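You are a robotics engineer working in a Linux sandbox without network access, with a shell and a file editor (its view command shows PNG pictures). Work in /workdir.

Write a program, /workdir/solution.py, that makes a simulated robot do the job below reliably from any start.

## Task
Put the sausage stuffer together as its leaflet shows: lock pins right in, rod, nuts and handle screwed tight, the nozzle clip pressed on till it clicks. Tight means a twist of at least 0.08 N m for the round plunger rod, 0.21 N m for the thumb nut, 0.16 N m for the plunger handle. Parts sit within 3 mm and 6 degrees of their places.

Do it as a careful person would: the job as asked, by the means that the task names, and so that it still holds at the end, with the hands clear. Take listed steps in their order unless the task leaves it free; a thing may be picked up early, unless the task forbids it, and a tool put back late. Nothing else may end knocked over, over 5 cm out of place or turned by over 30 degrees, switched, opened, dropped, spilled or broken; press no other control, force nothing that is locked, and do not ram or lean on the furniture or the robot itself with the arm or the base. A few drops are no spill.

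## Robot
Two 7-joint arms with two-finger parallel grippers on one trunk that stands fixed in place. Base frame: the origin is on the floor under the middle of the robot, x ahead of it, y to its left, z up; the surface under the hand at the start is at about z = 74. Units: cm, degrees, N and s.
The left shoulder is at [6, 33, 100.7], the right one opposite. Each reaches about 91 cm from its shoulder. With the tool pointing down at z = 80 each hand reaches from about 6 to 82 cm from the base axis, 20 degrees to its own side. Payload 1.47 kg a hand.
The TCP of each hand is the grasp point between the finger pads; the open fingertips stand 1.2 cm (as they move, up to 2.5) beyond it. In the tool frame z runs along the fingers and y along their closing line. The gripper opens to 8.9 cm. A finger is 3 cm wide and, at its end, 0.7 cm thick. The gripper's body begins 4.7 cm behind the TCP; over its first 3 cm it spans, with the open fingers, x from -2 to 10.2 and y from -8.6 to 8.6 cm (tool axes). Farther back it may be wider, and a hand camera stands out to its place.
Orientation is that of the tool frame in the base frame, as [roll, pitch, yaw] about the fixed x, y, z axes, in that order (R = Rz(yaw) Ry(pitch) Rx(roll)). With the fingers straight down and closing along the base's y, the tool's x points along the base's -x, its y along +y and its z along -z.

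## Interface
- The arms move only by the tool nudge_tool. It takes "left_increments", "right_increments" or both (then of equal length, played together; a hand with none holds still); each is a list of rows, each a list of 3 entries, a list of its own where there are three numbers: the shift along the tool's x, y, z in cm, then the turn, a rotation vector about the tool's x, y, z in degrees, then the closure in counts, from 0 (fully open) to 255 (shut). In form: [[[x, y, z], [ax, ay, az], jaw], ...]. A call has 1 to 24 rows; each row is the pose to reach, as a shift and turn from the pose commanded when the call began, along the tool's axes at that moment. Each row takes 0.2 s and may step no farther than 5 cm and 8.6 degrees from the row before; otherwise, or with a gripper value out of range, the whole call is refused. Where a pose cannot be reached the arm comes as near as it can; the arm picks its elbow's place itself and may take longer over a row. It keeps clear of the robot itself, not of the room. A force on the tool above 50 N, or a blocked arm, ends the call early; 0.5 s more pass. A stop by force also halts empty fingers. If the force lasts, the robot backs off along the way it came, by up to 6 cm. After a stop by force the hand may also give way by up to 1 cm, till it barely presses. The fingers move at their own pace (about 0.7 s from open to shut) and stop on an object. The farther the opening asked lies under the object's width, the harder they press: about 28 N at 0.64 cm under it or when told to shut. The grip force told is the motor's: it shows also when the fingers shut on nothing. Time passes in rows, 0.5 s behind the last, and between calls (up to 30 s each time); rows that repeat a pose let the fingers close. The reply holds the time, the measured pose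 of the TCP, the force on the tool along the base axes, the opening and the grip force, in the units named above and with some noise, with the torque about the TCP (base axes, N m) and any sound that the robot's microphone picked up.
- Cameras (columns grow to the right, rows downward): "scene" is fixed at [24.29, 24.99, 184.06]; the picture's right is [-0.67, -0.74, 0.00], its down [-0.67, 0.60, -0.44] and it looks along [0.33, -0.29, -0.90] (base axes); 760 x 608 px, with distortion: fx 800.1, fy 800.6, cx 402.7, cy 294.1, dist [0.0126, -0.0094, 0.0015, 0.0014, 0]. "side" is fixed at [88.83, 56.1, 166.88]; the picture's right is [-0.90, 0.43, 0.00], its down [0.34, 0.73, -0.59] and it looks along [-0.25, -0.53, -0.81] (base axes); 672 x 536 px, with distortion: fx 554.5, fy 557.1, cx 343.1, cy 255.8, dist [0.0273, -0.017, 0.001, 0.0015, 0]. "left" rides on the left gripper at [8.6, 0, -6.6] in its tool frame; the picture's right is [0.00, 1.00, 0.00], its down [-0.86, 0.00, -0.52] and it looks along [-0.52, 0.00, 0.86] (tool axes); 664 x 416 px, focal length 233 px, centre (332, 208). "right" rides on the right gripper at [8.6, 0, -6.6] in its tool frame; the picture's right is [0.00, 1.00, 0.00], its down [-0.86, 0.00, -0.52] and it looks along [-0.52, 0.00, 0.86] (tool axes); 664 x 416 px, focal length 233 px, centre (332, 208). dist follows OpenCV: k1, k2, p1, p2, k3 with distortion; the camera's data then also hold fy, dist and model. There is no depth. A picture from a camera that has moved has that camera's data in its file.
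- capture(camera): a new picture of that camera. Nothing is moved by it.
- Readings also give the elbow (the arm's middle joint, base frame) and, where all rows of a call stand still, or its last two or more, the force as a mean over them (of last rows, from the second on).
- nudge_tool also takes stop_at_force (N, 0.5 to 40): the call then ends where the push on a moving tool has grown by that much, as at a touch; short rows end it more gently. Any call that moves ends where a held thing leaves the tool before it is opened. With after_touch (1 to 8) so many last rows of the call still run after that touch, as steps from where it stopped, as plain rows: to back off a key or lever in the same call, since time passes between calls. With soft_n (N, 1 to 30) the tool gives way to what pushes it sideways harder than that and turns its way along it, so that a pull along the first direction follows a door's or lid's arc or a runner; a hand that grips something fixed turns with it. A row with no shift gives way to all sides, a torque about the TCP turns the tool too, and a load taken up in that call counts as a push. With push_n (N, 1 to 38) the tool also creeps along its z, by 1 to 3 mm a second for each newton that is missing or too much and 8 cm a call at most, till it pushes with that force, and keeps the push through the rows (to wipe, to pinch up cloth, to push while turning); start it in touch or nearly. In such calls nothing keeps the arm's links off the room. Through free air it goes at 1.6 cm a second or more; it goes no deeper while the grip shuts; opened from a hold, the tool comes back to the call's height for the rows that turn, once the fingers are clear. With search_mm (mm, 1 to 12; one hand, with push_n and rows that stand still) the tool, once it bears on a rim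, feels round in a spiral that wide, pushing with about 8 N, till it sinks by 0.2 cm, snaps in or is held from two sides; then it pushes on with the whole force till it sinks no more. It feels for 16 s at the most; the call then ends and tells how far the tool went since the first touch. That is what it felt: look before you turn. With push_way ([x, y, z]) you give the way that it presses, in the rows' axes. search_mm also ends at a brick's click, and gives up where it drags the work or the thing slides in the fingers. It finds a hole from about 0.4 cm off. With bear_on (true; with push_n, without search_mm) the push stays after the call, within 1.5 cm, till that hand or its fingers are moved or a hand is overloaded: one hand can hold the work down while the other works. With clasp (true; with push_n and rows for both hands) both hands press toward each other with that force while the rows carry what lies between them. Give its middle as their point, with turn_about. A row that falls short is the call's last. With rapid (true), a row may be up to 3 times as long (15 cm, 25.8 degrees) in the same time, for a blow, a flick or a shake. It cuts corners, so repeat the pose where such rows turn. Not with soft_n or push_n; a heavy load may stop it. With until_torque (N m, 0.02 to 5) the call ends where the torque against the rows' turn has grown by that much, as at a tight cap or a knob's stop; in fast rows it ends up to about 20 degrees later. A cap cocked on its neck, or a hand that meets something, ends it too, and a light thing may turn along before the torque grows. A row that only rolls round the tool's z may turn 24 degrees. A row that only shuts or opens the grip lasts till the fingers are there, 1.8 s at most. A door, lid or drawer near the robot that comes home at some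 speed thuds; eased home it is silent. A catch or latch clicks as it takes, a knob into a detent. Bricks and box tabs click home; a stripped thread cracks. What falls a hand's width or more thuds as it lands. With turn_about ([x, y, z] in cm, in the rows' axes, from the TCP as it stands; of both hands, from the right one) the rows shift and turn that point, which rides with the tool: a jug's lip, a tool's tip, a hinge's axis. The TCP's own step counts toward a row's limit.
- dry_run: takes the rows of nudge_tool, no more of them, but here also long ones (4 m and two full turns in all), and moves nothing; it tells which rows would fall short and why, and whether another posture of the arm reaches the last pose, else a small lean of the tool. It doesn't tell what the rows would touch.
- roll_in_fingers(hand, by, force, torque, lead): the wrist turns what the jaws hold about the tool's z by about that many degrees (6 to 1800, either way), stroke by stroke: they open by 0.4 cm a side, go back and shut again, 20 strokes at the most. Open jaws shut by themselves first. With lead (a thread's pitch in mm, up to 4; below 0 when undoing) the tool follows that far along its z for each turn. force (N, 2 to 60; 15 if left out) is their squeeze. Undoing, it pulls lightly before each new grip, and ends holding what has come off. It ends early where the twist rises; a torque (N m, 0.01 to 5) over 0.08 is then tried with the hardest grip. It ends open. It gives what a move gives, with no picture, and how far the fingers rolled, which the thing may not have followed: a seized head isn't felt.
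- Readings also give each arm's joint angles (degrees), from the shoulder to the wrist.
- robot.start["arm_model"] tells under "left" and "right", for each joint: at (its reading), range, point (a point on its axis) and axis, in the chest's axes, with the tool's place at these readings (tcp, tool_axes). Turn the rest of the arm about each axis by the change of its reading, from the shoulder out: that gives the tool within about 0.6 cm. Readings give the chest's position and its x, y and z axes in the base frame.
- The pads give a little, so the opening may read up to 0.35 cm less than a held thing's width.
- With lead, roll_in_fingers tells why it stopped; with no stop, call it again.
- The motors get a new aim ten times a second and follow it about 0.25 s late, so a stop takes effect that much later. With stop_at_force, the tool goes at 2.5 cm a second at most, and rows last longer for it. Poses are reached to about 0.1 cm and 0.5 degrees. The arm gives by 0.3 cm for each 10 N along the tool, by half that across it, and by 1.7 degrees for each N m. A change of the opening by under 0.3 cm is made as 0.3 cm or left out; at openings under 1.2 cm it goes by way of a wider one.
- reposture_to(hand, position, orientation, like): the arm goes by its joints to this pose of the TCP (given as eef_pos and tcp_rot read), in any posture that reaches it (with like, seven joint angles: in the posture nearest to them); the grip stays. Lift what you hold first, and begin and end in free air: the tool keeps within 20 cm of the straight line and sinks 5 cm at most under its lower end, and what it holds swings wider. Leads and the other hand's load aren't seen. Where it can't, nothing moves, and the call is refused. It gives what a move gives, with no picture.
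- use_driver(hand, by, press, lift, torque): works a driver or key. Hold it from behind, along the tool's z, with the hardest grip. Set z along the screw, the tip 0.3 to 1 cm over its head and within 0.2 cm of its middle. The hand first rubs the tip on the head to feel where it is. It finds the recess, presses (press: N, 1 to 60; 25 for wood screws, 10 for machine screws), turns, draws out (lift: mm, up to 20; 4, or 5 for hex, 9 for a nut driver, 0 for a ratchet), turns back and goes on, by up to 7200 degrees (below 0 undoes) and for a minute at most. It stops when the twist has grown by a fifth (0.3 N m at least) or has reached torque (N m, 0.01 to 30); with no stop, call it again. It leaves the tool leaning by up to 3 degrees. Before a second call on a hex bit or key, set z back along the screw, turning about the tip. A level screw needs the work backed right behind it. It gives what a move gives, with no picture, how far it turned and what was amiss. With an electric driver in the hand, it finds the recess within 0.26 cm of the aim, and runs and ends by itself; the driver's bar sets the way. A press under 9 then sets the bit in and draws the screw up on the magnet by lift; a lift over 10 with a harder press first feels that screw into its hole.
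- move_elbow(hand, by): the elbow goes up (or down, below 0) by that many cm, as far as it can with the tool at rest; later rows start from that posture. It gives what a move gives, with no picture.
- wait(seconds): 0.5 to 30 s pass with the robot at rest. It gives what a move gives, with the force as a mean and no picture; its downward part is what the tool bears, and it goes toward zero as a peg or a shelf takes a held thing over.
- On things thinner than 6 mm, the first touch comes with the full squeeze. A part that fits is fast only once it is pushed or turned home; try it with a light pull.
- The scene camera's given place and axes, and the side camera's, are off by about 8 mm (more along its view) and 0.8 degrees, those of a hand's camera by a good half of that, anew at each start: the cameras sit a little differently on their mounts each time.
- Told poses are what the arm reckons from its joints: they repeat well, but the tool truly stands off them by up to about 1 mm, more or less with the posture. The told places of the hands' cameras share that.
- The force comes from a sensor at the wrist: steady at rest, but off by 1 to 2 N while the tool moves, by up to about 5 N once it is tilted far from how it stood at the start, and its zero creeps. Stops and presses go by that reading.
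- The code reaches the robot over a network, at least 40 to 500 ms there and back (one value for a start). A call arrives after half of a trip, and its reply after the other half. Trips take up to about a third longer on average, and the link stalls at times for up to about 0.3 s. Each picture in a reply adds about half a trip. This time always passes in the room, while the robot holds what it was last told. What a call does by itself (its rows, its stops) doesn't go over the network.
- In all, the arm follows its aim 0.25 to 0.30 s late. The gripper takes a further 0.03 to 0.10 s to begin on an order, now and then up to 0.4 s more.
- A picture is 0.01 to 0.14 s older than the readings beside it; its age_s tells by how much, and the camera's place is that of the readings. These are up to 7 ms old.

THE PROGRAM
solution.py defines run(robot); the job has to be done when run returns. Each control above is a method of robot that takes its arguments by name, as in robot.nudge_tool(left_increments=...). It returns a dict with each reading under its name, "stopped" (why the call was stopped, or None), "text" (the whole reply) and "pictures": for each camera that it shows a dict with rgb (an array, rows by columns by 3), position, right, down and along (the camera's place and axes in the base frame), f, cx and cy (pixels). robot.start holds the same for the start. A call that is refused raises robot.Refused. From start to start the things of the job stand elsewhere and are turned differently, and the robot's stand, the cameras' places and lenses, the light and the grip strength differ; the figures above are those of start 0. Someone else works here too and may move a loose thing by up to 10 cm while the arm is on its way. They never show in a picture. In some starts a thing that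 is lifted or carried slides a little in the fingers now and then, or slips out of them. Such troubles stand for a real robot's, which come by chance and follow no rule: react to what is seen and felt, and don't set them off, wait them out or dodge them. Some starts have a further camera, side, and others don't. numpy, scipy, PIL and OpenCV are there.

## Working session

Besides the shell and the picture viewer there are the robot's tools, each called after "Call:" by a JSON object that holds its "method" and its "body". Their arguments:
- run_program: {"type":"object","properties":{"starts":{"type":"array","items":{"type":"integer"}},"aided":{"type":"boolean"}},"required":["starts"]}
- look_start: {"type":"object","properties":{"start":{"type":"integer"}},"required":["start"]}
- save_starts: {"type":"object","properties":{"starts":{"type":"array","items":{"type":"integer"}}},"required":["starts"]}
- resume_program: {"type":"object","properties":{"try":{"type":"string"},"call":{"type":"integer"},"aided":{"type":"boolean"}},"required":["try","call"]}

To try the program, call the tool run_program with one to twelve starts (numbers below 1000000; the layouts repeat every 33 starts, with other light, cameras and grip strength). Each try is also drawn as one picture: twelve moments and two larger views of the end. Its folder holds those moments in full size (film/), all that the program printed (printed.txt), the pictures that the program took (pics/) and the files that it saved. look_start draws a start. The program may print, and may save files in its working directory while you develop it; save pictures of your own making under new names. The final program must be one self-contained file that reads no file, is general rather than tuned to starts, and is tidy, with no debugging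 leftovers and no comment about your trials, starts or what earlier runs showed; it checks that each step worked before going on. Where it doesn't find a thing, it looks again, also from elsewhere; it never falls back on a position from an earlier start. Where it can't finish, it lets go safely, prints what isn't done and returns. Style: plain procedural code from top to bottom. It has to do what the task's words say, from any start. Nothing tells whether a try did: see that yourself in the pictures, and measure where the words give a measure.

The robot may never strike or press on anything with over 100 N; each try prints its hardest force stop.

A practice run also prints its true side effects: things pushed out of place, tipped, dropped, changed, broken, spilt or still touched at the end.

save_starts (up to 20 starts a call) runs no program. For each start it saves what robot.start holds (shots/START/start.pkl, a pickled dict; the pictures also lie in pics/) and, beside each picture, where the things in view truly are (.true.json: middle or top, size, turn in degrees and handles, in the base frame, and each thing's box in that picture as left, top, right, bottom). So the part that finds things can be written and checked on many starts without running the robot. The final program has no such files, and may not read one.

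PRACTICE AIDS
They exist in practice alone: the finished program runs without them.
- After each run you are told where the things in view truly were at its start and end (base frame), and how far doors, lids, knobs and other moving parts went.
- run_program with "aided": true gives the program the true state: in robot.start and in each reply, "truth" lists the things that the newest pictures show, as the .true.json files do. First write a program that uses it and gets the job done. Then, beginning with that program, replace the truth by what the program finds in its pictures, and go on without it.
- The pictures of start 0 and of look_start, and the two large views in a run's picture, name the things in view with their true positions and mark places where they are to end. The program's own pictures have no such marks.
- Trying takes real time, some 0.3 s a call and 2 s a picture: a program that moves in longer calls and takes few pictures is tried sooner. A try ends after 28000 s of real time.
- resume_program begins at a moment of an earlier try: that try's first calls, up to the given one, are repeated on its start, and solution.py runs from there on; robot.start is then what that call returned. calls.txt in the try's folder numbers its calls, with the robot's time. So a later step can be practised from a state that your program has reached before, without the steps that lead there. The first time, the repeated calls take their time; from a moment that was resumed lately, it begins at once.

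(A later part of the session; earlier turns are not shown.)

```bash
cd /workdir; cat src/25_arm* src/30_vision*
```

```text
# ---------------------------------------------------------------- the arms

SHOULDERS = {"left": np.array([6.0, 33.0, 100.7]), "right": np.array([6.0, -33.0, 100.7])}
SIGNS = {"left": np.array([-1, 1, -1, 1, -1, 1, -1]), "right": np.ones(7)}
LOWEST, HIGHEST = np.array([-175, -116, -175, -3, -175, -95, -175]), np.array([175, 118, 175, 181, 175, 178, 175])
UPPER_ARM, FOREARM, WRIST, FLANGE = np.array([(5.25, 0, 29.3), (-7.75, 0, 34.25), (-7.6, 0, 9.7), (0, 0, 14.97)])
WIDEST = 8.88
DOWN = turn(y=180)


def about_y(angles):
    return Rotation.from_rotvec(np.outer(angles, (0, 1, 0)), degrees=True).as_matrix()


def about_z(angles):
    return Rotation.from_rotvec(np.outer(angles, (0, 0, 1)), degrees=True).as_matrix()


def forward(hand, postures):
    """For rows of joint angles: the tool's poses, the elbows and the wrists."""
    q = (np.atleast_2d(postures) * SIGNS[hand]).T
    axes = about_z(q[0]) @ about_y(q[1]) @ about_z(q[2])
    elbows = SHOULDERS[hand] + axes @ UPPER_ARM
    axes = axes @ about_y(q[3])
    wrists = elbows + axes @ FOREARM
    axes = axes @ about_z(q[4]) @ about_y(q[5])
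    tools = np.tile(np.eye(4), (len(axes), 1, 1))
    tools[:, :3, 3], tools[:, :3, :3] = wrists + axes @ (WRIST + FLANGE), axes @ about_z(q[6] + 180)
    return tools, elbows, wrists


def spare_reach(hand, tool):
    """How much farther the arm could stretch at this pose of the tool."""
    x, y, z = apply(inverse(tool), SHOULDERS[hand])
    return np.linalg.norm(UPPER_ARM) + np.linalg.norm(FOREARM) - np.hypot(z + WRIST[2] + FLANGE[2], np.hypot(x, y) + WRIST[0])


def postures_for(hand, tool):
    """Rows of joint angles that give this pose, one set for each angle of the last joint."""
    last = np.tile(np.arange(-172.0, 173, 2), 2)
    branch = np.repeat((1, -1), len(last) // 2)
    palm = tool[:3, :3] @ about_z(180 - last)
    wrist = tool[:3, 3] - SHOULDERS[hand] - palm @ (WRIST + FLANGE)
    upper, fore = np.linalg.norm(UPPER_ARM), np.linalg.norm(FOREARM)
    cosine = ((wrist ** 2).sum(1) - upper ** 2 - fore ** 2) / (2 * upper * fore)
    bend = np.degrees(np.arccos(np.clip(cosine, -1, 1))) + angle_between(UPPER_ARM, FOREARM)
    local = about_y(-bend) @ UPPER_ARM + FOREARM
    hinge = palm[:, :, 1]
    level = wrist - hinge * (wrist * hinge).sum(1, keepdims=True)
    along = local[:, 2] / np.linalg.norm(level, axis=1)
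    fine = (abs(cosine) < 1) & (abs(along) < 1)
    if not fine.any():
        return np.zeros((0, 7))
    last, branch, palm, wrist, bend, local, hinge, level, along = (
        values[fine] for values in (last, branch, palm, wrist, bend, local, hinge, level, along))
    z = along[:, None] * unit(level) + (branch * np.sqrt(1 - along ** 2))[:, None] * np.cross(hinge, unit(level))
    x = (wrist - local[:, 2:] * z) / local[:, :1]
    elbow = np.stack([x, np.cross(z, x), z], axis=2)
    top, end = elbow @ about_y(-bend), elbow.transpose(0, 2, 1) @ palm
    rest = np.c_[bend, np.degrees([np.arctan2(-end[:, 0, 1], end[:, 1, 1]), np.arctan2(-end[:, 2, 0], end[:, 2, 2])]).T, last]
    rows = np.vstack([np.c_[np.degrees([np.arctan2(s * top[:, 1, 2], s * top[:, 0, 2]), s * np.arccos(np.clip(top[:, 2, 2], -1, 1)),
                                        np.arctan2(s * top[:, 2, 1], -s * top[:, 2, 0])]).T, rest] for s in SIDES]) * SIGNS[hand]
    return rows[((rows > LOWEST + 3) & (rows < HIGHEST - 3)).all(1)]


def strain(hand, postures):
    """How awkward postures are: twisted, near a joint's stop or nearly straight."""
    margin = np.minimum(postures - LOWEST, HIGHEST - postures)
    twist = (postures[:, 2] / 45) ** 2 + (postures[:, 0] / 110) ** 2 + (postures[:, 4] / 110) ** 2
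    return twist + 2 * (ramp(margin, 30, 5) ** 2).sum(1) + 3 * ramp(postures[:, 3], 60, 25) ** 2


def fingertip(width):
    """How far the fingertips stand beyond the TCP."""
    return np.sqrt(5.5 ** 2 - (width / 2 - 0.9) ** 2) - 3.0


def pad_shape(width):
    y, tip = width / 2, fingertip(width)
    return both_sides(joined(box((-1.5, 1.5), (y, y + 0.7), (tip - 4, tip)), box((-0.8, 0.8), (y + 0.6, y + 1.3), (tip - 4, tip - 0.9))))


def linkage_shape(width):
    y, tip = width / 2, fingertip(width)
    return both_sides(joined(box((-1.45, 1.45), (y + 0.2, y + 1.9), (tip - 5.2, tip - 3.8)), box((-1.2, 1.2), (y, y + 3.4), (tip - 7, tip - 5.2)),
                             box((-0.7, 0.7), (y + 2, y + 5.2), (tip - 8.6, tip - 6.3))))


HOUSING = joined(box((-2.4, 2.9), (-5.1, 5.1), (-8.2, -4.85)), box((-3.7, 3.5), (-5.1, 5.1), (-15, -8.2)),
                 box((-5.6, -3.2), (-1.7, 1.7), (-11.8, -8.2)))
CAMERA = joined(box((7.1, 10.6), (-1.2, 1.2), (-9.9, -6.7)), box((3.5, 7.5), (-0.5, 0.5), (-12.6, -9.2)))


def skin(model, step, margin=0.0):
    """Balls all over a shape's surface, as rows of centre and radius."""
    points = []
    for solid in model["solids"]:
        xs, ys, zs = (np.linspace(-half, half, int(2 * half / step) + 2) for half in solid[12:15])
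        if solid[15] < 99:
            angles = np.linspace(0, 2 * np.pi, int(6 * solid[15] / step) + 4, endpoint=False)
            grid = np.array([(solid[15] * np.cos(angle), solid[15] * np.sin(angle), z) for angle in angles for z in zs])
        else:
            grid = np.array(list(itertools.product(xs, ys, zs)))
            grid = grid[(abs(grid) > solid[12:15] - 1e-6).any(1)]
        points.append(apply(inverse(solid[:12].reshape(3, 4)), grid))
    points = np.vstack(points)
    return np.c_[points, np.full(len(points), margin)]


HOUSING_SKIN = np.vstack([skin(HOUSING, 2.1, 0.6), skin(CAMERA, 1.8, 0.5), [(0, 0, z, 5.5) for z in (-18, -22, -26)]])


@functools.lru_cache(maxsize=None)
def finger_skin(width):
    return np.vstack([skin(pad_shape(width), 0.9), skin(linkage_shape(width), 1.5, 0.3)])


@functools.lru_cache(maxsize=None)
def linkage_skin(width):
    return np.vstack([skin(linkage_shape(width), 4, 0.3), skin(joined(HOUSING, CAMERA), 9, 0.6)])


@functools.lru_cache(maxsize=None)
def part_skin(kind):
    return skin(SHAPES[kind], 1.0)


def placed(balls, pose):
    return np.c_[apply(pose, balls[:, :3]), balls[:, 3]]


def forearm_balls(elbow, wrist):
    share = np.linspace(0, 1, 9)[:, None]
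    return np.c_[elbow + share * (wrist - elbow), np.interp(share, (0, 0.4, 0.8, 1), (8.5, 7, 6, 6.5))]


# ---------------------------------------------------------------- pictures
# A view holds a hand camera's picture, the tool's pose and the opening when it was taken.

MOUNT = shift(8.62, 0, -6.6) @ turn(y=-31.1) @ turn(z=90)
mounts = {hand: MOUNT for hand in HANDS}
wood_tints = {}


def tints(rgb):
    """Red over green, green over blue and brightness, all as logarithms."""
    logs = np.log(cv2.GaussianBlur(rgb.astype(np.float32), (0, 0), 0.6) + 6)
    return logs[..., 0] - logs[..., 1], logs[..., 1] - logs[..., 2], logs[..., 1]


def learn_wood(hand, picture):
    """The bench fills most of the first picture; all colours are judged against it."""
    warm, yellow, _ = (plane[40:230, 130:530].ravel() for plane in tints(picture["rgb"]))
    tint = np.median(warm), np.median(yellow)
    for width in (0.15, 0.1, 0.06):
        near = np.hypot(warm - tint[0], yellow - tint[1]) < width
        tint = np.median(warm[near]), np.median(yellow[near])
    wood_tints[hand] = tint


def colour_maps(hand, rgb):
    """For each colour of the kit, how much each pixel looks like it."""
    warm, yellow, light = tints(rgb)
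    warm, yellow = warm - wood_tints[hand][0], yellow - wood_tints[hand][1]
    wood = (np.hypot(warm, yellow) < 0.11).astype(np.float32)
    level = np.median(light[wood > 0]) if wood.sum() > 500 else np.percentile(light, 70)
    total, weight = (cv2.resize(cv2.GaussianBlur(cv2.resize(plane, (42, 26), interpolation=cv2.INTER_AREA), (0, 0), 3),
                                wood.shape[::-1]) for plane in (wood * light, wood))
    light = light - (total + 0.05 * level) / (weight + 0.05)
    red = ramp(warm, 0.15, 0.55) * ramp(yellow, 0.4, 0.15)
    blue = ramp(-warm - yellow, 0.7, 1.2)
    black = ramp(-light - yellow, 0.6, 1.3) * ramp(warm, 0.3, 0.12) * (1 - blue)
    white = ramp(-yellow, 0.1, 0.26) * ramp(light, -0.35, 0.05) * ramp(warm, 0.15, 0) * (1 - blue)
    return np.dstack([0 * red, red, ramp(yellow, 0.15, 0.65), blue, black, white]).astype(np.float32)


def make_view(hand, picture, tool, width):
    rgb = cv2.GaussianBlur(picture["rgb"].astype(np.float32), (0, 0), 0.5)
    shades = np.dstack([rgb.mean(2), 1.6 * (rgb[..., 0] - rgb[..., 1]), 1.6 * (rgb[..., 1] - rgb[..., 2])])
    return {"hand": hand, "tool": tool, "width": width, "shades": shades, "colours": colour_maps(hand, picture["rgb"]),
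            "f": picture["f"], "centre": np.array([picture["cx"], picture["cy"]]) - 0.5}


def camera_of(view):
    return view["tool"] @ mounts[view["hand"]]


def pixels_of(view, seen):
    """The pixels of points that are given in the camera's axes."""
    return view["centre"] + view["f"] * seen[..., :2] / np.maximum(seen[..., 2:], 0.1)


def sample(image, pixels):
    flat = pixels.reshape(len(pixels), -1, 2).astype(np.float32)
    values = cv2.remap(image, flat, None, cv2.INTER_LINEAR, borderMode=cv2.BORDER_REPLICATE)
    return values.reshape(pixels.shape[:-1] + image.shape[2:])


def outline(view, model, pose, others, camera=None, thin=1):
    """The model's edge points that the camera can see, with their outward normals in the picture."""
    into_camera = inverse(camera_of(view) if camera is None else camera) @ pose
    eye = inverse(into_camera)[:3, 3]
    edges = model["edges"][::thin]
    sight = unit(eye - edges[:, :3])
    first, second = (edges[:, 6:9] * sight).sum(1), (edges[:, 9:12] * sight).sum(1)
    smooth = ~edges[:, 6:12].any(1)
    rim = smooth | ((first > 0) != (second > 0))
    keep = rim | ((np.minimum(first, second) > 0.15) & (edges[:, 12] < 0.12))
    edges, sight, rim, smooth = edges[keep], sight[keep], rim[keep], smooth[keep]
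    faces = edges[:, 6:9] + edges[:, 9:12]
    out = unit(np.cross(edges[:, 3:6], sight))
    out[(out * faces).sum(1) < 0] *= -1
    square = np.cross(edges[:, 3:6], np.cross(eye - edges[:, :3], edges[:, 3:6]))
    lean = np.minimum(edges[:, 12:13] / np.linalg.norm(square, axis=1, keepdims=True), 0.99)
    out = np.sqrt(1 - lean ** 2) * out + lean * unit(square)
    points = edges[:, :3] + edges[:, 12:13] * np.where(rim[:, None], out, unit(faces))
    seen = apply(into_camera, points)
    pixels = pixels_of(view, seen)
    along = pixels_of(view, apply(into_camera, points + 0.01 * edges[:, 3:6])) - pixels
    normals = unit(along[:, ::-1] * (1, -1))
    normals[(normals * (pixels_of(view, apply(into_camera, points + 0.01 * out)) - pixels)).sum(1) < 0] *= -1
    keep = (seen[:, 2] > 1) & (pixels > 4).all(1) & (pixels < np.array(view["shades"].shape[1::-1]) - 5).all(1)
    keep &= np.linalg.norm(np.cross(edges[:, 3:6], sight), axis=1) > 0.25
    keep[keep] = ~hidden(model["solids"], eye, points[keep] + 0.03 * sight[keep])
    keep[keep] = ~hidden(moved_solids(others, inverse(pose)), eye, points[keep] + 0.2 * sight[keep], margin=-0.03)
    free = rim.copy()
    free[keep] &= ~hidden(model["solids"], eye, points[keep] + 0.12 * out[keep], beyond=3)
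    return {"points": points[keep], "pixels": pixels[keep], "normals": normals[keep], "free": free[keep],
            "colour": np.where(free, edges[:, 13], STEEL)[keep].astype(int)}


def match_edges(view, edge, reach):
    """For each edge point, where along its normal the picture has an edge, and how clear that is."""
    offsets = np.arange(-reach - 2, reach + 2.1, 0.5)
    across = edge["normals"][:, None, ::-1] * (1, -1)
    line = edge["pixels"][:, None] + offsets[:, None] * edge["normals"][:, None]
    shades = sum(sample(view["shades"], line + side * across) for side in (-1.2, 0, 1.2)) / 3
    slope = np.linalg.norm(shades[:, 2:] - shades[:, :-2], axis=2)
    peak = (slope[:, 3:-3] >= slope[:, 2:-4]) & (slope[:, 3:-3] > slope[:, 4:-2])
    sharp = slope[:, 3:-3] - 0.35 * (slope[:, :-6] + slope[:, 6:])
    clear = np.maximum(sharp, 0) / (shades[:, 4:-4, 0] + 12)
    clear = clear / (clear + 0.06)
    for colour in set(edge["colour"]) - {STEEL}:
        rows = edge["colour"] == colour
        likeness = sample(np.ascontiguousarray(view["colours"][..., colour]), line[rows])
        clear[rows] *= 0.3 + 0.9 * np.clip(likeness[:, :-8] - likeness[:, 8:], -0.2, 0.8)
    best = (peak * clear * np.exp(-0.5 * (offsets[4:-4] / reach) ** 2)).argmax(1)
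    rows = np.arange(len(best))
    before, at, after = (slope[rows, best + k] for k in (2, 3, 4))
    fine = np.clip(0.25 * (after - before) / np.maximum(2 * at - before - after, 1e-6), -0.25, 0.25)
    return offsets[4:-4][best] + fine, (peak * clear)[rows, best]


def fit(scenes, spread, reaches, first=0.0):
    """Find the numbers that bring modelled edges onto the pictured ones.

    scenes(numbers) lists (view, camera, model, pose, other solids); the numbers are expected
    within their spread of zero. Returns them, the share of edges met, and their count.
    """
    spread = np.asarray(spread, float)
    numbers, share, count = first + np.zeros(len(spread)), 0.0, 0
    for reach in reaches:
        now = scenes(numbers)
        nudged = [scenes(numbers + 1e-3 * row) for row in np.eye(len(spread))]
        slopes, misses, weights = [], [], []
        for index, (view, camera, model, pose, others) in enumerate(now):
            edge = outline(view, model, pose, others, camera)
            if len(edge["points"]) < 4:
                continue
            miss, clear = match_edges(view, edge, reach)
            moves = [pixels_of(view, apply(inverse(scene[index][1]) @ scene[index][3], edge["points"])) - edge["pixels"]
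                     for scene in nudged]
            slopes.append((np.array(moves) * edge["normals"]).sum(2).T / 1e-3)
            misses.append(miss)
            weights.append(clear ** 2)
        if not slopes:
            return numbers, 0.0, 0
        slopes, misses, weights = np.vstack(slopes), np.hstack(misses), np.hstack(weights)
        step = np.zeros(len(spread))
        for scale in np.linspace(reach, max(0.5, reach / 5), 5):
            trust = weights / (1 + ((misses - slopes @ step) / scale) ** 2) ** 2
            step = np.linalg.solve((slopes.T * trust) @ slopes + np.diag(spread ** -2), slopes.T @ (trust * misses) - numbers / spread ** 2)
        numbers = numbers + step
        share = np.mean(ramp(np.sqrt(weights), 0.15, 0.5) * ramp(abs(misses - slopes @ step), 1.6, 0.8))
        count = len(misses)
    return numbers, share, count
```

```bash
cd /workdir; cat src/40_motion* src/50_sight*
```

```text
# ---------------------------------------------------------------- what is known, and moving about

link = {}        # the robot, and the hand that was used last
arms = {}        # for each hand its latest readings and the pose that it was told to hold
places = {}      # the pose of each thing that lies or stands somewhere
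held = {}        # for each hand with a part in it, the part's name and its pose in the tool's frame
fitted = []      # the parts that are on the base

ROOM = joined(box((20, 140), (-120, 120), (40, BENCH)), box((-40, 140), (-90, -54), (40, 200)), box((-30, 14), (-14, 14), (40, 150)))


class Trouble(Exception):
    """A step did not go as planned."""


def take_readings(reply):
    for hand in HANDS:
        pose = shift(*reply[hand + "_eef_pos"])
        pose[:3, :3] = Rotation.from_euler("xyz", reply[hand + "_tcp_rot"], degrees=True).as_matrix()
        arms.setdefault(hand, {"aim": pose, "jaw": 0}).update(
            pose=pose, joints=np.array(reply[hand + "_joint angles"]), width=reply[hand + "_grip_width"],
            squeeze=reply[hand + "_grip_force"], force=np.array(reply[hand + "_wrist_force"]), torque=np.array(reply[hand + "_torque"]))


def order(control, **arguments):
    reply = getattr(link["robot"], control)(**arguments)
    take_readings(reply)
    return reply


def nudge(hand, steps, **options):
    """Play rows of six numbers each, counted from the pose that the hand was told to hold."""
    arm = arms[hand]
    rows = [[[float(value) for value in step[:3]], [float(value) for value in step[3:]], arm["jaw"]] for step in steps]
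    reply = order("nudge_tool", **{hand + "_increments": rows}, **options)
    arm["aim"] = stepped(arm["aim"], steps[-1])
    miss = abs(step_between(arm["aim"], arm["pose"]))
    if reply["stopped"] or "push_n" in options or "soft_n" in options or any("out of reach" in key for key in reply) or miss[3:].max() > 4:
        arm["aim"] = arm["pose"]
    return reply


def glide(hand, goal, pace=2.0, **options):
    """Move the tool in a straight line, by at most pace cm a row. Returns whether it got there."""
    step = step_between(arms[hand]["aim"], goal)
    count = int(max(np.linalg.norm(step[:3]) / pace, np.linalg.norm(step[3:]) / 6)) + 1
    for left in range(count, 0, -24):
        step = step_between(arms[hand]["aim"], goal)
        if nudge(hand, [step * row / left for row in range(1, min(left, 24) + 1)], **options)["stopped"]:
            return False
    return np.linalg.norm(arms[hand]["pose"][:3, 3] - goal[:3, 3]) < 0.8


def set_jaws(hand, width):
    arms[hand]["jaw"] = int(np.clip(round(255 * (1 - width / WIDEST)), 0, 255))
    return nudge(hand, [np.zeros(6)])


def hand_solids(hand, tool):
    """The hand and what it holds."""
    width = arms[hand]["width"]
    load = [moved(shape_of(held[hand][0]), held[hand][1])] if hand in held else []
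    return moved_solids(joined(pad_shape(width), linkage_shape(width), HOUSING, *load)["solids"], tool)


def arm_solids(hand):
    (tool,), (elbow,), (wrist,) = forward(hand, arms[hand]["joints"])
    forearm = moved(tube(7, -6, np.linalg.norm(wrist - elbow) + 6), aimed(elbow, wrist - elbow, (0, 1, 0)))
    return np.vstack([hand_solids(hand, tool), joined(forearm, moved(joined(CAMERA, tube(5.5, -30, -15)), tool))["solids"]])


def solids_of(names):
    return np.vstack([np.zeros((0, 17))] + [moved_solids(shape_of(name)["solids"], places[name]) for name in names])


def obstacles(*without):
    return np.vstack([ROOM["solids"], solids_of(name for name in places if name not in without)])


def hand_gap(solids, tool, width):
    return min(gap(solids, placed(finger_skin(round(width, 1)), tool)), gap(solids, placed(HOUSING_SKIN, tool)))


def arm_gap(hand, posture, solids):
    """The room round the whole arm, with its load, in this posture."""
    (tool,), (elbow,), (wrist,) = forward(hand, posture)
    load = [gap(solids, placed(part_skin(kind_of(held[hand][0])), tool @ held[hand][1]))] if hand in held else []
    return min(hand_gap(solids, tool, arms[hand]["width"]), gap(solids, forearm_balls(elbow, wrist)), *load)


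def best_posture(hand, tool, solids=None, like=None):
    """The least awkward posture for a pose, and its cost. With like, one that is near that posture."""
    postures = postures_for(hand, tool)
    costs = strain(hand, postures)
    if like is not None:
        costs = 0.1 * costs + (((postures - like) / 30) ** 2).sum(1)
    best = None, np.inf
    for index in np.argsort(costs)[:60:3]:
        if costs[index] >= best[1]:
            break
        _, (elbow,), (wrist,) = forward(hand, postures[index])
        room = 4.0 if solids is None else gap(solids, forearm_balls(elbow, wrist))
        if room > 0 and costs[index] + (4 - room) / 2 < best[1]:
            best = postures[index], costs[index] + (4 - room) / 2
    return best


def raised(hand, posture, height):
    """A like posture with the tool higher up, drawn in as far as the arm's reach demands."""
    tool = shift(z=height) @ forward(hand, posture)[0][0]
    while spare_reach(hand, tool) < 2 and tool[0, 3] > 25:
        tool = shift(*unit((SHOULDERS[hand] - tool[:3, 3]) * (1, 1, 0))) @ tool
    higher = best_posture(hand, tool, like=posture)[0]
    return posture if higher is None else higher


def route_risk(hand, route, solids):
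    """By how much the arm lacks the room that it should have on its way through these postures."""
    way = np.vstack([np.linspace(one, two, int(abs(two - one).max() / 2.5) + 2) for one, two in zip(route, route[1:])])
    tools = forward(hand, way)[0]
    ends = [(0.8 * arm_gap(hand, way[end], solids), tools[end, :3, 3]) for end in (0, -1)]
    risk, skip = 0.0, 0
    for posture, tool in zip(way, tools):
        skip -= 1
        if skip < 0:
            need = min(2.5, *(min(room, 1.0) + 0.12 * np.linalg.norm(tool[:3, 3] - place) for room, place in ends))
            room = arm_gap(hand, posture, solids)
            risk, skip = max(risk, need - room), int(room >= 4)
        if risk > 3:
            break
    return risk


def routes(hand, start, end):
    yield [start, end]
    for height in (7, 14):
        yield [start, raised(hand, (start + end) / 2, height), end]
    for height in (6, 12, 20, 28):
        one, two = raised(hand, start, height), raised(hand, end, height)
        yield from ([start, one, end], [start, two, end], [start, one, two, end], [start, one, raised(hand, (one + two) / 2, 8), two, end])


def repose(hand, tool, posture):
    """Go by the joints to a pose; where the robot refuses that, in shorter stages."""
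    angles = Rotation.from_matrix(tool[:3, :3]).as_euler("xyz", degrees=True)
    try:
        blocked = order("reposture_to", hand=hand, position=tool[:3, 3].tolist(), orientation=angles.tolist(), like=posture.tolist())["stopped"]
    except link["robot"].Refused:
        if abs(posture - arms[hand]["joints"]).max() > 25:
            middle = (posture + arms[hand]["joints"]) / 2
            repose(hand, forward(hand, middle)[0][0], middle)
            return repose(hand, tool, posture)
        blocked = not glide(hand, tool, stop_at_force=10)
    if blocked or np.linalg.norm(arms[hand]["force"]) > 14:
        arms[hand]["aim"] = arms[hand]["pose"]
        raise Trouble(f"the {hand} arm met something on its way")
    arms[hand]["aim"] = tool


def travel(hand, tool, posture=None):
    """Bring the tool to a pose in free air, round whatever is in the way."""
    solids = np.vstack([obstacles(), arm_solids(OTHER[hand])])
    end = best_posture(hand, tool, solids, posture)[0]
    if end is None or arm_gap(hand, end, solids) < 0:
        raise Trouble(f"the {hand} arm cannot reach where it should go")
    best = np.inf, None
    for route in routes(hand, arms[hand]["joints"], end):
        best = min(best, (route_risk(hand, route, solids), route), key=lambda pair: pair[0])
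        if best[0] <= 0:
            break
    if best[0] > 1.5:
        raise Trouble(f"the {hand} arm has no clear way")
    for via in best[1][1:-1]:
        repose(hand, forward(hand, via)[0][0], via)
    repose(hand, tool, end)


def rest_pose(hand):
    return shift(34, SHOULDERS[hand][1] * 0.95, 104) @ turn(z=180) @ DOWN


def make_way_for(hand):
    """Send the other arm back to its own side."""
    other = OTHER[hand]
    if np.linalg.norm(arms[other]["pose"][:3, 3] - rest_pose(other)[:3, 3]) > 2:
        travel(other, rest_pose(other))


# ---------------------------------------------------------------- looking

ON_BENCH = (0.5, 0.5, 0.02, 0, 0, 5)
IN_FINGERS = (0.3, 0.05, 0.15, 0.7, 3, 1.5)


def look(hand):
    picture = link["robot"].capture(camera=hand)["pictures"][hand]
    return view_from(hand, picture)


def view_from(hand, picture):
    tool = arms[hand]["pose"].copy()
    tool[:3, :3] = Rotation.from_matrix(np.c_[picture["right"], picture["down"], picture["along"]]).as_matrix() @ MOUNT[:3, :3].T
    view = make_view(hand, picture, tool, arms[hand]["width"])
    view["robot"] = np.vstack([hand_solids(hand, tool), arm_solids(OTHER[hand])])
    return view


def fit_pose(model, pose, views, others, spread, frame, tries=1):
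    """Improve a pose by a step along the axes of the frame. Returns it and the share of edges that it meets."""
    blinds = [np.vstack([others, view["robot"]]) for view in views]
    spread = np.array(spread) + 1e-5

    def changed(numbers):
        return stepped(frame, numbers) @ inverse(frame) @ pose

    def scenes(numbers):
        return [(view, camera_of(view), model, changed(numbers), blind) for view, blind in zip(views, blinds)]

    results = [fit(scenes, spread, (5, 3, 2, 2))]
    for first in np.random.default_rng(0).normal(size=(tries - 1, 6)):
        results.append(fit(scenes, spread, (14, 10, 7, 5, 3, 2, 2), first * spread * (len(results) > 1)))
    most = max(count for _, _, count in results) + 1
    numbers, share, _ = max(results, key=lambda result: result[1] * min(1.0, 1.5 * result[2] / most) - 0.004 * np.linalg.norm(result[0] / spread))
    return changed(numbers), share


def middle_of(name):
    edges = shape_of(name)["edges"][:, :3]
    return (edges.min(0) + edges.max(0)) / 2


def refit(name, views, spread=ON_BENCH, tries=6):
    """Where the pictures show a thing that is near its known place."""
    return fit_pose(shape_of(name), places[name], views, solids_of(other for other in places if other != name), spread,
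                    shift(*apply(places[name], middle_of(name))), tries)


def refit_machine(view):
    """Move the base and what is fitted to it to where the picture shows them."""
    names = ["base"] + fitted
    machine = joined(*(moved(shape_of(name), places[name]) for name in names))
    change, share = fit_pose(machine, np.eye(4), [view], solids_of(name for name in places if name not in names),
                             (0.15, 0.15, 0.06, 0, 0, 0.5), places["base"], 3)
    places.update({name: change @ places[name] for name in names})
    return share


def refit_held(view, spread=IN_FINGERS, tries=8):
    """How the picture shows the part lying in the fingers."""
    hand, tool = view["hand"], view["tool"]
    name, grip = held[hand]
    fingers = moved_solids(joined(pad_shape(view["width"]), linkage_shape(view["width"]))["solids"], tool)
    pose, share = fit_pose(shape_of(name), tool @ grip, [dict(view, robot=fingers)], solids_of(places), spread,
                           tool @ shift(z=fingertip(view["width"]) - 0.8), tries)
    return inverse(tool) @ pose, share


def finger_edges(width):
    """The edges of the finger pads that the hand's own camera sees."""
    y, tip = width / 2 + 0.015, fingertip(width) - 0.2
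    edges = []
    for side in SIDES:
        edges += [straight_edge((-1.43, side * y, tip - 3.4), (-1.43, side * y, tip - 0.4), (0, -side, 0), (-1, 0, 0), 0, BLACK),
                  straight_edge((-1.1, side * y, tip), (1.1, side * y, tip), (0, -side, 0), (0, 0, 1), 0, BLACK),
                  straight_edge((1.47, side * (y + 0.05), tip + 0.05), (1.47, side * (y + 0.45), tip + 0.05), (1, 0, 0), (0, 0, 1), 0, BLACK)]
    return shape(edges)


def calibrate(views):
    """Find how the cameras sit on the hands, from pictures of the base and of the fingers."""
    start, others = dict(mounts), solids_of(name for name in places if name != "base")
    pads = [finger_edges(view["width"]) for view in views]
    blinds = [np.vstack([others, view["robot"]]) for view in views]

    def scenes(numbers):
        mount = {hand: stepped(start[hand], numbers[6 * k:6 * k + 6]) for k, hand in enumerate(HANDS, 1)}
        base = stepped(places["base"], numbers[:6])
        return [scene for view, edges, blind in zip(views, pads, blinds) for camera in [view["tool"] @ mount[view["hand"]]]
                for scene in ((view, camera, SHAPES["base"], base, blind), (view, camera, edges, view["tool"], others[:0]))]

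    numbers, share, _ = fit(scenes, (1, 1, 0.05, 0.1, 0.1, 3) + (0.3, 0.3, 0.3, 0.5, 0.5, 0.5) * 2, (12, 9, 6, 4, 3, 2, 2))
    places["base"] = stepped(places["base"], numbers[:6])
    mounts.update({hand: stepped(start[hand], numbers[6 * k:6 * k + 6]) for k, hand in enumerate(HANDS, 1)})
    return share


def viewpoint(point, distance, bearing, slant, roll=0):
    """The tool's pose from which its camera looks at a point, along a bearing and so far off the vertical."""
    return shift(*point) @ turn(z=bearing) @ turn(y=180 - slant) @ turn(z=roll + 90) @ shift(z=-distance) @ inverse(MOUNT)
```

```bash
cd /workdir; cat src/60_grasp* src/70_handling* src/80_steps*
```

```text
# ---------------------------------------------------------------- choosing a grip
# A hold is a point of a part, the axis along which the fingers close on it, its width there,
# the room to leave on each side, how far below the point the pads may go, and a cost.

HOLDS = {
    "base": [((0, 0, 6.8), Y, 8.0, 0.44, 0.6, 0)],
    "gasket": [((0, 4.26, 0.29), Y, 0.92, 0.7, 0.2, 0)],
    "seal": [((0, 3.49, 0.39), Y, 1.03, 0.55, 0.17, 0)],
    "piston": [((0, 0, 2.75), Y, 2.4, 1.0, 0.55, 0)],
    "rod": [((0, 0, 10.6), Y, 1.4, 0.8, 0.9, 0), ((0, 0, 8.0), Y, 1.4, 0.8, 2, 1), ((0, 0, 5.5), Y, 1.4, 0.8, 2, 1)],
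    "barrel": [((0, 0, z), Y, 8.7, 0.09, 2.2, cost) for z, cost in ((7, 0), (5.5, 0.5), (8.5, 0.5))],
    "post": [((0, 0, z), axis, 1.4, 0.7, 2, cost) for z, cost in ((9, 0), (11.5, 0.5), (14, 1)) for axis in (X, Y)],
    "pin": [((0.9, 0, 0), Y, 1.85, 0.8, 0.8, 0)],
    "crossbar": [((0, y, 0.7), X, 3.2, 0.9, 0.55, abs(y) / 2) for y in (0, 3)] + [((0, 4, 0.7), Z, 1.4, 0.9, 1.4, 1)],
    "nut": [((0, 0, 1.15), Y, 2.94, 0.9, 0.65, 0)],
    "handle": [((0, 0, 2.1), X, 2.1, 0.9, 1.0, 0), ((0, 0, 1.57), Z, 3.14, 0.9, 0.9, 0), ((0, 3.8, 1.57), Z, 3.14, 0.9, 0.9, 0.5)],
    "nozzle": [((-3.9, 0, 0), Y, 2.15, 0.8, 0.9, 0)],
    "clip": [((0, 0, 0.3), Y, 5.9, 0.7, 0.9, 0)],
}
# How far each part goes in, along its way, from where it can first touch.
TRAVELS = {"gasket": 1.4, "piston": 0.2, "seal": 1.0, "rod": 1.35, "barrel": 16.8, "post": 3.3, "pin": 3.0, "crossbar": 5.4,
           "nut": 1.25, "handle": 1.3, "nozzle": 3.7, "clip": 1.4}
LEADING = {"barrel": (0.0, 0, 0), "post": (0.0, 0, 0), "pin": (5.0, 0, 0), "nozzle": (0.0, 0, 0)}
SHORT = {"gasket": 1.6, "seal": 1.2, "pin": 1.4}
STANDOFF = 5.0
SCREWED = ("rod", "nut", "handle")


def way_of(name):
    return X if kind_of(name) == "pin" else -Z


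def grips_of(name, pose, holds=None):
    """All ways to take a part that lies so."""
    grips, seen = [], set()
    for (point, axis, width, slack, sink, cost), twin in itertools.product(holds or HOLDS[kind_of(name)], SYMMETRIES[kind_of(name)]):
        point, axis = apply(pose @ twin, point), (pose @ twin)[:3, :3] @ axis
        if abs(axis[2]) > 0.3:
            continue
        sink = min(sink, point[2] - BENCH - 0.17)
        for tilt, flip in itertools.product(range(-75, 76, 15), (0, 180)):
            sine, cosine = abs(np.sin(np.radians(tilt))), np.cos(np.radians(tilt))
            inset = min(1.5, max(sink / 2, sink - 1.3 * cosine) / max(sine, 1e-3))
            depth = min(1.5, (sink - inset * sine) / cosine)
            upright = aimed(point, axis * axis[2] - Z, np.cross(Z, axis))
            tool = upright @ turn(y=-tilt) @ shift(np.sign(tilt) * (inset - 1.5), 0, depth - fingertip(width)) @ turn(z=flip)
            key = tuple(np.round(tool[:3].ravel() + 0.013, 1))
            if key not in seen:
                seen.add(key)
                grips.append({"tool": tool, "grip": inverse(tool) @ pose, "width": width, "opening": min(width + 2 * slack, WIDEST),
                              "cost": cost + (tilt / (50 if sink > 0.45 else 8)) ** 2 + 0.3 * (1.5 - inset) / sink, "twin": twin})
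    return grips


def crowding(others, poses, width):
    """The cost of coming close to other things at these poses of the hand; infinite where it would touch."""
    fingers = housing = 4.0
    for tool in poses:
        fingers = min(fingers, gap(others, placed(finger_skin(round(width, 1)), tool)))
        housing = min(housing, gap(others, placed(HOUSING_SKIN, tool)), gap(ROOM["solids"], placed(linkage_skin(round(width, 1)), tool)))
        if min(fingers, housing) < 0.08:
            return np.inf
    return 3 * ramp(fingers, 1.0, 0.08) ** 2 + 3 * ramp(housing, 2.0, 0.08) ** 2


def reach_cost(hand, poses):
    spare = min(spare_reach(hand, tool) for tool in poses)
    return np.inf if spare < 0.25 else 2 * ramp(spare, 3, 0.25) ** 2


def lift_of(name):
    """Far enough up to be clear of the rack or of whatever the part lies beside."""
    return 4.5 if kind_of(name) in ("post", "rod") else 2.0


def taking(hand, name, grip, without=()):
    """The cost of taking a part with this grip, and the posture for it."""
    tool = grip["tool"]
    approach = [tool @ shift(z=-back) for back in (0, 2.5, STANDOFF)]
    lifted = shift(z=lift_of(name)) @ tool
    cost = reach_cost(hand, [tool, lifted, approach[-1]])
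    others, own = solids_of(other for other in places if other not in (name, *without)), np.vstack([ROOM["solids"], solids_of([name])])
    if cost == np.inf or min(hand_gap(own, pose, grip["opening"]) for pose in approach[:2]) < 0.03:
        return np.inf, None
    cost += max(crowding(others, approach, grip["opening"]), crowding(others, [tool, lifted], grip["width"]))
    if cost == np.inf:
        return np.inf, None
    posture, awkward = best_posture(hand, tool, np.vstack([ROOM["solids"], others]))
    return cost + awkward, posture


def leaving(hand, name, grip, goals, back):
    """The cheapest of these goals for a part so gripped, which comes to it from the offset back: cost, goal and posture."""
    others = solids_of(other for other in places if other != name)
    options = []
    for goal in goals:
        tool = goal @ inverse(grip["grip"])
        cost = reach_cost(hand, [tool, shift(*back) @ tool]) if tool[2, 2] < 0.1 else np.inf
        if cost < np.inf:
            options.append((cost + strain(hand, postures_for(hand, tool)).min(initial=np.inf), cost, goal, tool))
    best = np.inf, None, None
    for bound, cost, goal, tool in sorted(options, key=lambda option: option[0]):
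        if bound >= best[0]:
            break
        if hand_gap(ROOM["solids"], tool, grip["width"]) < 0.03:
            continue
        cost += crowding(others, [shift(*share * back) @ tool for share in (0, 0.3, 0.6, 1)], grip["width"]) / 2
        if cost < np.inf:
            cost += crowding(others, [tool @ shift(z=-away) for away in (0, 2.5, STANDOFF)], min(grip["width"] + 0.55, WIDEST)) / 2
        if cost < best[0]:
            posture, awkward = best_posture(hand, tool, np.vstack([ROOM["solids"], others]))
            best = min(best, (cost + awkward, goal, posture), key=lambda option: option[0])
    return best


def choose_grip(name, afterwards, hands=HANDS, without=()):
    """The best hand and grip for a part, given afterwards(hand, grip), the cost of what is to be done with it."""
    options = []
    for hand, grip in itertools.product(hands, grips_of(name, places[name])):
        cost = grip["cost"] + reach_cost(hand, [grip["tool"], shift(z=lift_of(name)) @ grip["tool"]])
        if cost < np.inf:
            options.append((cost, hand, grip))
    best, later, least = {"total": np.inf}, {}, {}
    for bound, hand, grip in sorted(options, key=lambda option: option[0]):
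        key = hand, tuple(np.round((grip["grip"] @ grip["twin"])[:3].ravel() + 0.013, 1))
        if bound + later.get(key, 0) >= best["total"]:
            continue
        cost, posture = taking(hand, name, grip, without)
        if cost + grip["cost"] < best["total"] and key not in later:
            later[key] = afterwards(hand, grip)
        if cost + grip["cost"] + later.get(key, 0) < best["total"]:
            best = dict(grip, hand=hand, posture=posture, total=cost + grip["cost"] + later[key])
    return best if best["total"] < np.inf else None


def seat_of(name):
    return places["base"] @ SEATS[name]


def blindness(name, grip, way):
    """The cost of a grip from which the camera cannot watch the part's leading end go in."""
    eye = apply(inverse(grip["grip"]), MOUNT[:3, 3])
    point = np.array(LEADING.get(kind_of(name), (0.0, 0.0, 0.0))) + (kind_of(name) == "barrel") * 4.4 * unit(eye * (1, 1, 0))
    off_axis, off_middle = angle_between(point - eye, way), angle_between(apply(grip["grip"], point) - MOUNT[:3, 3], MOUNT[:3, 2])
    return 4 * ramp(off_axis, 22, 10) + 4 * ramp(off_axis, 55, 85) ** 2 + 6 * ramp(off_middle, 30, 42)


def seating(hand, name, grip):
    """The best way to bring a part, so gripped, to its seat."""
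    kind, seat = kind_of(name), seat_of(name)
    if kind in SCREWED and (grip["grip"][2, 2] > -0.995 or np.hypot(*grip["grip"][:2, 3]) > 0.6):
        return np.inf, None, None
    way = seat[:3, :3] @ way_of(name)
    short = SHORT.get(kind, 0)
    goals = [shift(*-short * way) @ seat @ twin for twin in SYMMETRIES[kind]]
    cost, goal, posture = leaving(hand, name, grip, goals, -(TRAVELS[kind] + 1.2 - short) * way)
    return cost + (blindness(name, grip, way_of(name)) if kind in LEADING else 0), goal, posture


# ---------------------------------------------------------------- taking and putting

def settle():
    order("wait", seconds=0.5)


def grasp(name, grip):
    """Go to a part, look at it once more, and close the fingers on it."""
    hand = grip["hand"]
    if OTHER[hand] not in held:
        make_way_for(hand)
    set_jaws(hand, grip["opening"])
    travel(hand, grip["tool"] @ shift(z=-STANDOFF), grip["posture"])
    pose, share = refit(name, [look(hand)])
    if share < 0.4:
        raise Trouble(f"the {name} is not where it was")
    places[name] = pose
    tool = pose @ inverse(grip["grip"])
    glide(hand, tool @ shift(z=1 - STANDOFF))
    if not glide(hand, tool, 0.5, stop_at_force=8):
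        glide(hand, tool @ shift(z=-STANDOFF))
        raise Trouble(f"the fingers met something on their way to the {name}")
    set_jaws(hand, 0)
    if not -0.5 < arms[hand]["width"] - grip["width"] < 0.4:
        set_jaws(hand, grip["opening"])
        glide(hand, tool @ shift(z=-STANDOFF))
        raise Trouble(f"the fingers did not close on the {name} as they should")


def take(name, grip):
    """Pick a part up and see how it lies in the fingers."""
    hand = grip["hand"]
    grasp(name, grip)
    offset = (inverse(arms[hand]["pose"]) @ places.pop(name))[:3, 3] - grip["grip"][:3, 3]
    held[hand] = name, shift(offset[0], 0, offset[2]) @ grip["grip"]
    glide(hand, shift(z=lift_of(name)) @ arms[hand]["aim"], 0.8)
    check_grip(look(hand))


def check_grip(view):
    hand = view["hand"]
    name = held[hand][0]
    grip, share = refit_held(view)
    if share < 0.3:
        raise Trouble(f"the {name} is not seen in the fingers")
    held[hand] = name, grip


def let_go(hand, room=0.5):
    """Open the fingers and draw them back."""
    name, grip = held.pop(hand)
    places[name] = arms[hand]["pose"] @ grip
    set_jaws(hand, arms[hand]["width"] + 2 * room + 0.2)
    glide(hand, arms[hand]["aim"] @ shift(z=-STANDOFF), 0.8)


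def calibration_views(hand):
    """Pictures of the base from several sides."""
    make_way_for(hand)
    point, views = apply(places["base"], (-1, 0, 4)), []
    ahead = heading(point - SHOULDERS[hand])
    for bearing, roll, slants in ((ahead, 0, range(30, 70, 5)), (ahead, 180, range(-10, 40, 5)), (ahead * 2.5, 0, range(55, 80, 5))):
        solids = np.vstack([obstacles(), arm_solids(OTHER[hand])])
        for slant, distance in itertools.product(slants, (21, 25)):
            tool = viewpoint(point, distance, bearing, slant, roll)
            if spare_reach(hand, tool) > 1.5 and hand_gap(solids, tool, WIDEST) > 3 and best_posture(hand, tool, solids)[0] is not None:
                travel(hand, tool)
                views.append(look(hand))
                break
    return views


def free_spots(name, keep_free):
    """Poses on the open bench for a part that lies as it does now, the handiest first."""
    solids, pose = np.vstack([solids_of(other for other in places if other != name), keep_free]), places[name]
    middle = apply(pose, middle_of(name))
    lying = shift(z=BENCH - apply(pose, part_skin(kind_of(name))[:, :3])[:, 2].min()) @ shift(-middle[0], -middle[1]) @ pose
    spots = []
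    for x, y, yaw in itertools.product(range(36, 70, 3), range(-39, 40, 3), (0, 45, -45, 90)):
        spot = shift(x, y) @ turn(z=yaw) @ lying
        balls = placed(part_skin(kind_of(name)), spot)
        if balls[:, 0].min() > 32 and (yaw == 0 or kind_of(name) == "crossbar"):
            room = gap(solids, balls)
            if room > 1.5:
                spots.append((2 * (4 - room) + (np.hypot(x - 48, y - np.clip(middle[1], -20, 20)) + abs(yaw) / 10) / 10, spot))
    return [spot for _, spot in sorted(spots, key=lambda pair: pair[0])[:8]]


def put_aside(name, keep_free):
    """Move a loose part to a free spot."""
    spots = free_spots(name, keep_free)
    grip = choose_grip(name, lambda hand, grip: leaving(hand, name, grip, spots, 2.5 * Z)[0])
    if grip is None:
        raise Trouble(f"the {name} cannot be moved out of the way")
    hand = grip["hand"]
    _, spot, posture = leaving(hand, name, grip, spots, 2.5 * Z)
    take(name, grip)
    travel(hand, shift(z=2.5) @ spot @ inverse(held[hand][1]), posture)
    check_grip(look(hand))
    glide(hand, shift(z=0.6) @ spot @ inverse(held[hand][1]), 0.8)
    glide(hand, shift(z=-0.3) @ spot @ inverse(held[hand][1]), 0.2, stop_at_force=3)
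    let_go(hand)
    places[name] = spot
    places[name] = refit(name, [look(hand)])[0]


def swept_by_base(goal):
    step = step_between(places["base"], goal)
    plate = box((-6.6, 6.6), (-10.8, 10.8), (0, 6))["solids"]
    return np.vstack([moved_solids(plate, stepped(places["base"], step * share)) for share in np.linspace(0, 1, 5)])


def in_the_way(solids, room):
    return [name for name in places if name != "base" and gap(solids, placed(part_skin(kind_of(name)), places[name])) < room]


def base_goal():
    """Where both hands reach down on to the finished stuffer, with the least clearing up to get it there."""
    best = np.inf, None
    for x, y in itertools.product(range(56, 67), range(-8, 11)):
        goal = shift(x, y, places["base"][2, 3])
        cost = np.linalg.norm(goal[:2, 3] - places["base"][:2, 3]) / 10
        cost += sum(1.5 * ramp(spare_reach(hand, goal @ shift(z=28) @ DOWN), 4.5, 0.5) ** 2 + reach_cost(hand, [goal @ shift(z=28) @ DOWN]) for hand in HANDS)
        if cost < best[0]:
            swept = swept_by_base(goal)
            cost += sum(1 if name in SEATS else 0.5 for name in in_the_way(swept, 2.2)) + 99 * any(name not in SEATS for name in in_the_way(swept, 0.8))
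            best = min(best, (cost, goal), key=lambda pair: pair[0])
    return best[1]


def bring_base_near():
    """The base is too heavy to lift, so it is slid along the bench."""
    goal = base_goal()
    swept = swept_by_base(goal)
    for name in in_the_way(swept, 2.2):
        if name in SEATS:
            put_aside(name, swept)
    way = [stepped(places["base"], step_between(places["base"], goal) * share) for share in (0.25, 0.5, 0.75, 1)]
    grip = choose_grip("base", lambda hand, grip: sum(leaving(hand, "base", grip, [pose], 0 * Z)[0] for pose in way) / 4)
    if grip is None:
        raise Trouble("no hand can slide the base nearer")
    hand = grip["hand"]
    grasp("base", grip)
    held[hand] = "base", inverse(arms[hand]["pose"]) @ places.pop("base")
    glide(hand, goal @ inverse(held[hand][1]), 0.6)
    let_go(hand)
    places["base"][2, 3] = goal[2, 3]
    places["base"] = refit("base", [look(hand)])[0]


# ---------------------------------------------------------------- screwing

TIGHT = {"rod": 0.08, "nut": 0.21, "handle": 0.16}
PITCH = 0.1
ROLL_LIMIT = 160


def rolled(hand):
    """How far the last joint stands from the middle of its range; clockwise seen from above counts up."""
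    return SIGNS[hand][6] * arms[hand]["joints"][6]


def roll(hand, angle, sink=0.0, pace=24, **options):
    count = int(np.ceil(abs(angle) / pace))
    steps = [np.array([0, 0, sink, 0, 0, angle]) * row / count for row in range(1, count + 1)]
    return nudge(hand, steps, **options)


def screw_stroke(hand, name, twist):
    """Take a new grip and turn on. Returns the twist that was reached."""
    kind = kind_of(name)
    width, clear = arms[hand]["width"], 2.6 if kind == "handle" else 0
    back = 180 * ((rolled(hand) + ROLL_LIMIT) // 180) if kind == "handle" else rolled(hand) + ROLL_LIMIT - 16
    if back > 20:
        set_jaws(hand, width + 1.2)
        if clear:
            glide(hand, arms[hand]["aim"] @ shift(z=-clear), 1.0)
        roll(hand, -back)
        if clear:
            glide(hand, arms[hand]["aim"] @ shift(z=clear), 0.7, stop_at_force=8)
        set_jaws(hand, 0)
    angle = min(ROLL_LIMIT - rolled(hand), 180 if kind == "handle" else 288)
    loose = arms[hand]["torque"][2]
    reply = roll(hand, angle, PITCH * angle / 360, until_torque=twist)
    return twist if reply["stopped"] else arms[hand]["torque"][2] - loose


def piston_grip(hand):
    """A grip on the piston's hub that leaves room for the other hand to turn the rod."""
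    sweep = joined(tube(4, 20, 23), tube(7.5, 23, 28), tube(11.5, 28, 60))["solids"]
    sweep = moved_solids(sweep, places["base"])
    return choose_grip("piston", lambda hand, grip: crowding(sweep, [grip["tool"]], grip["opening"]), [hand], ("rod", "seal"))
```

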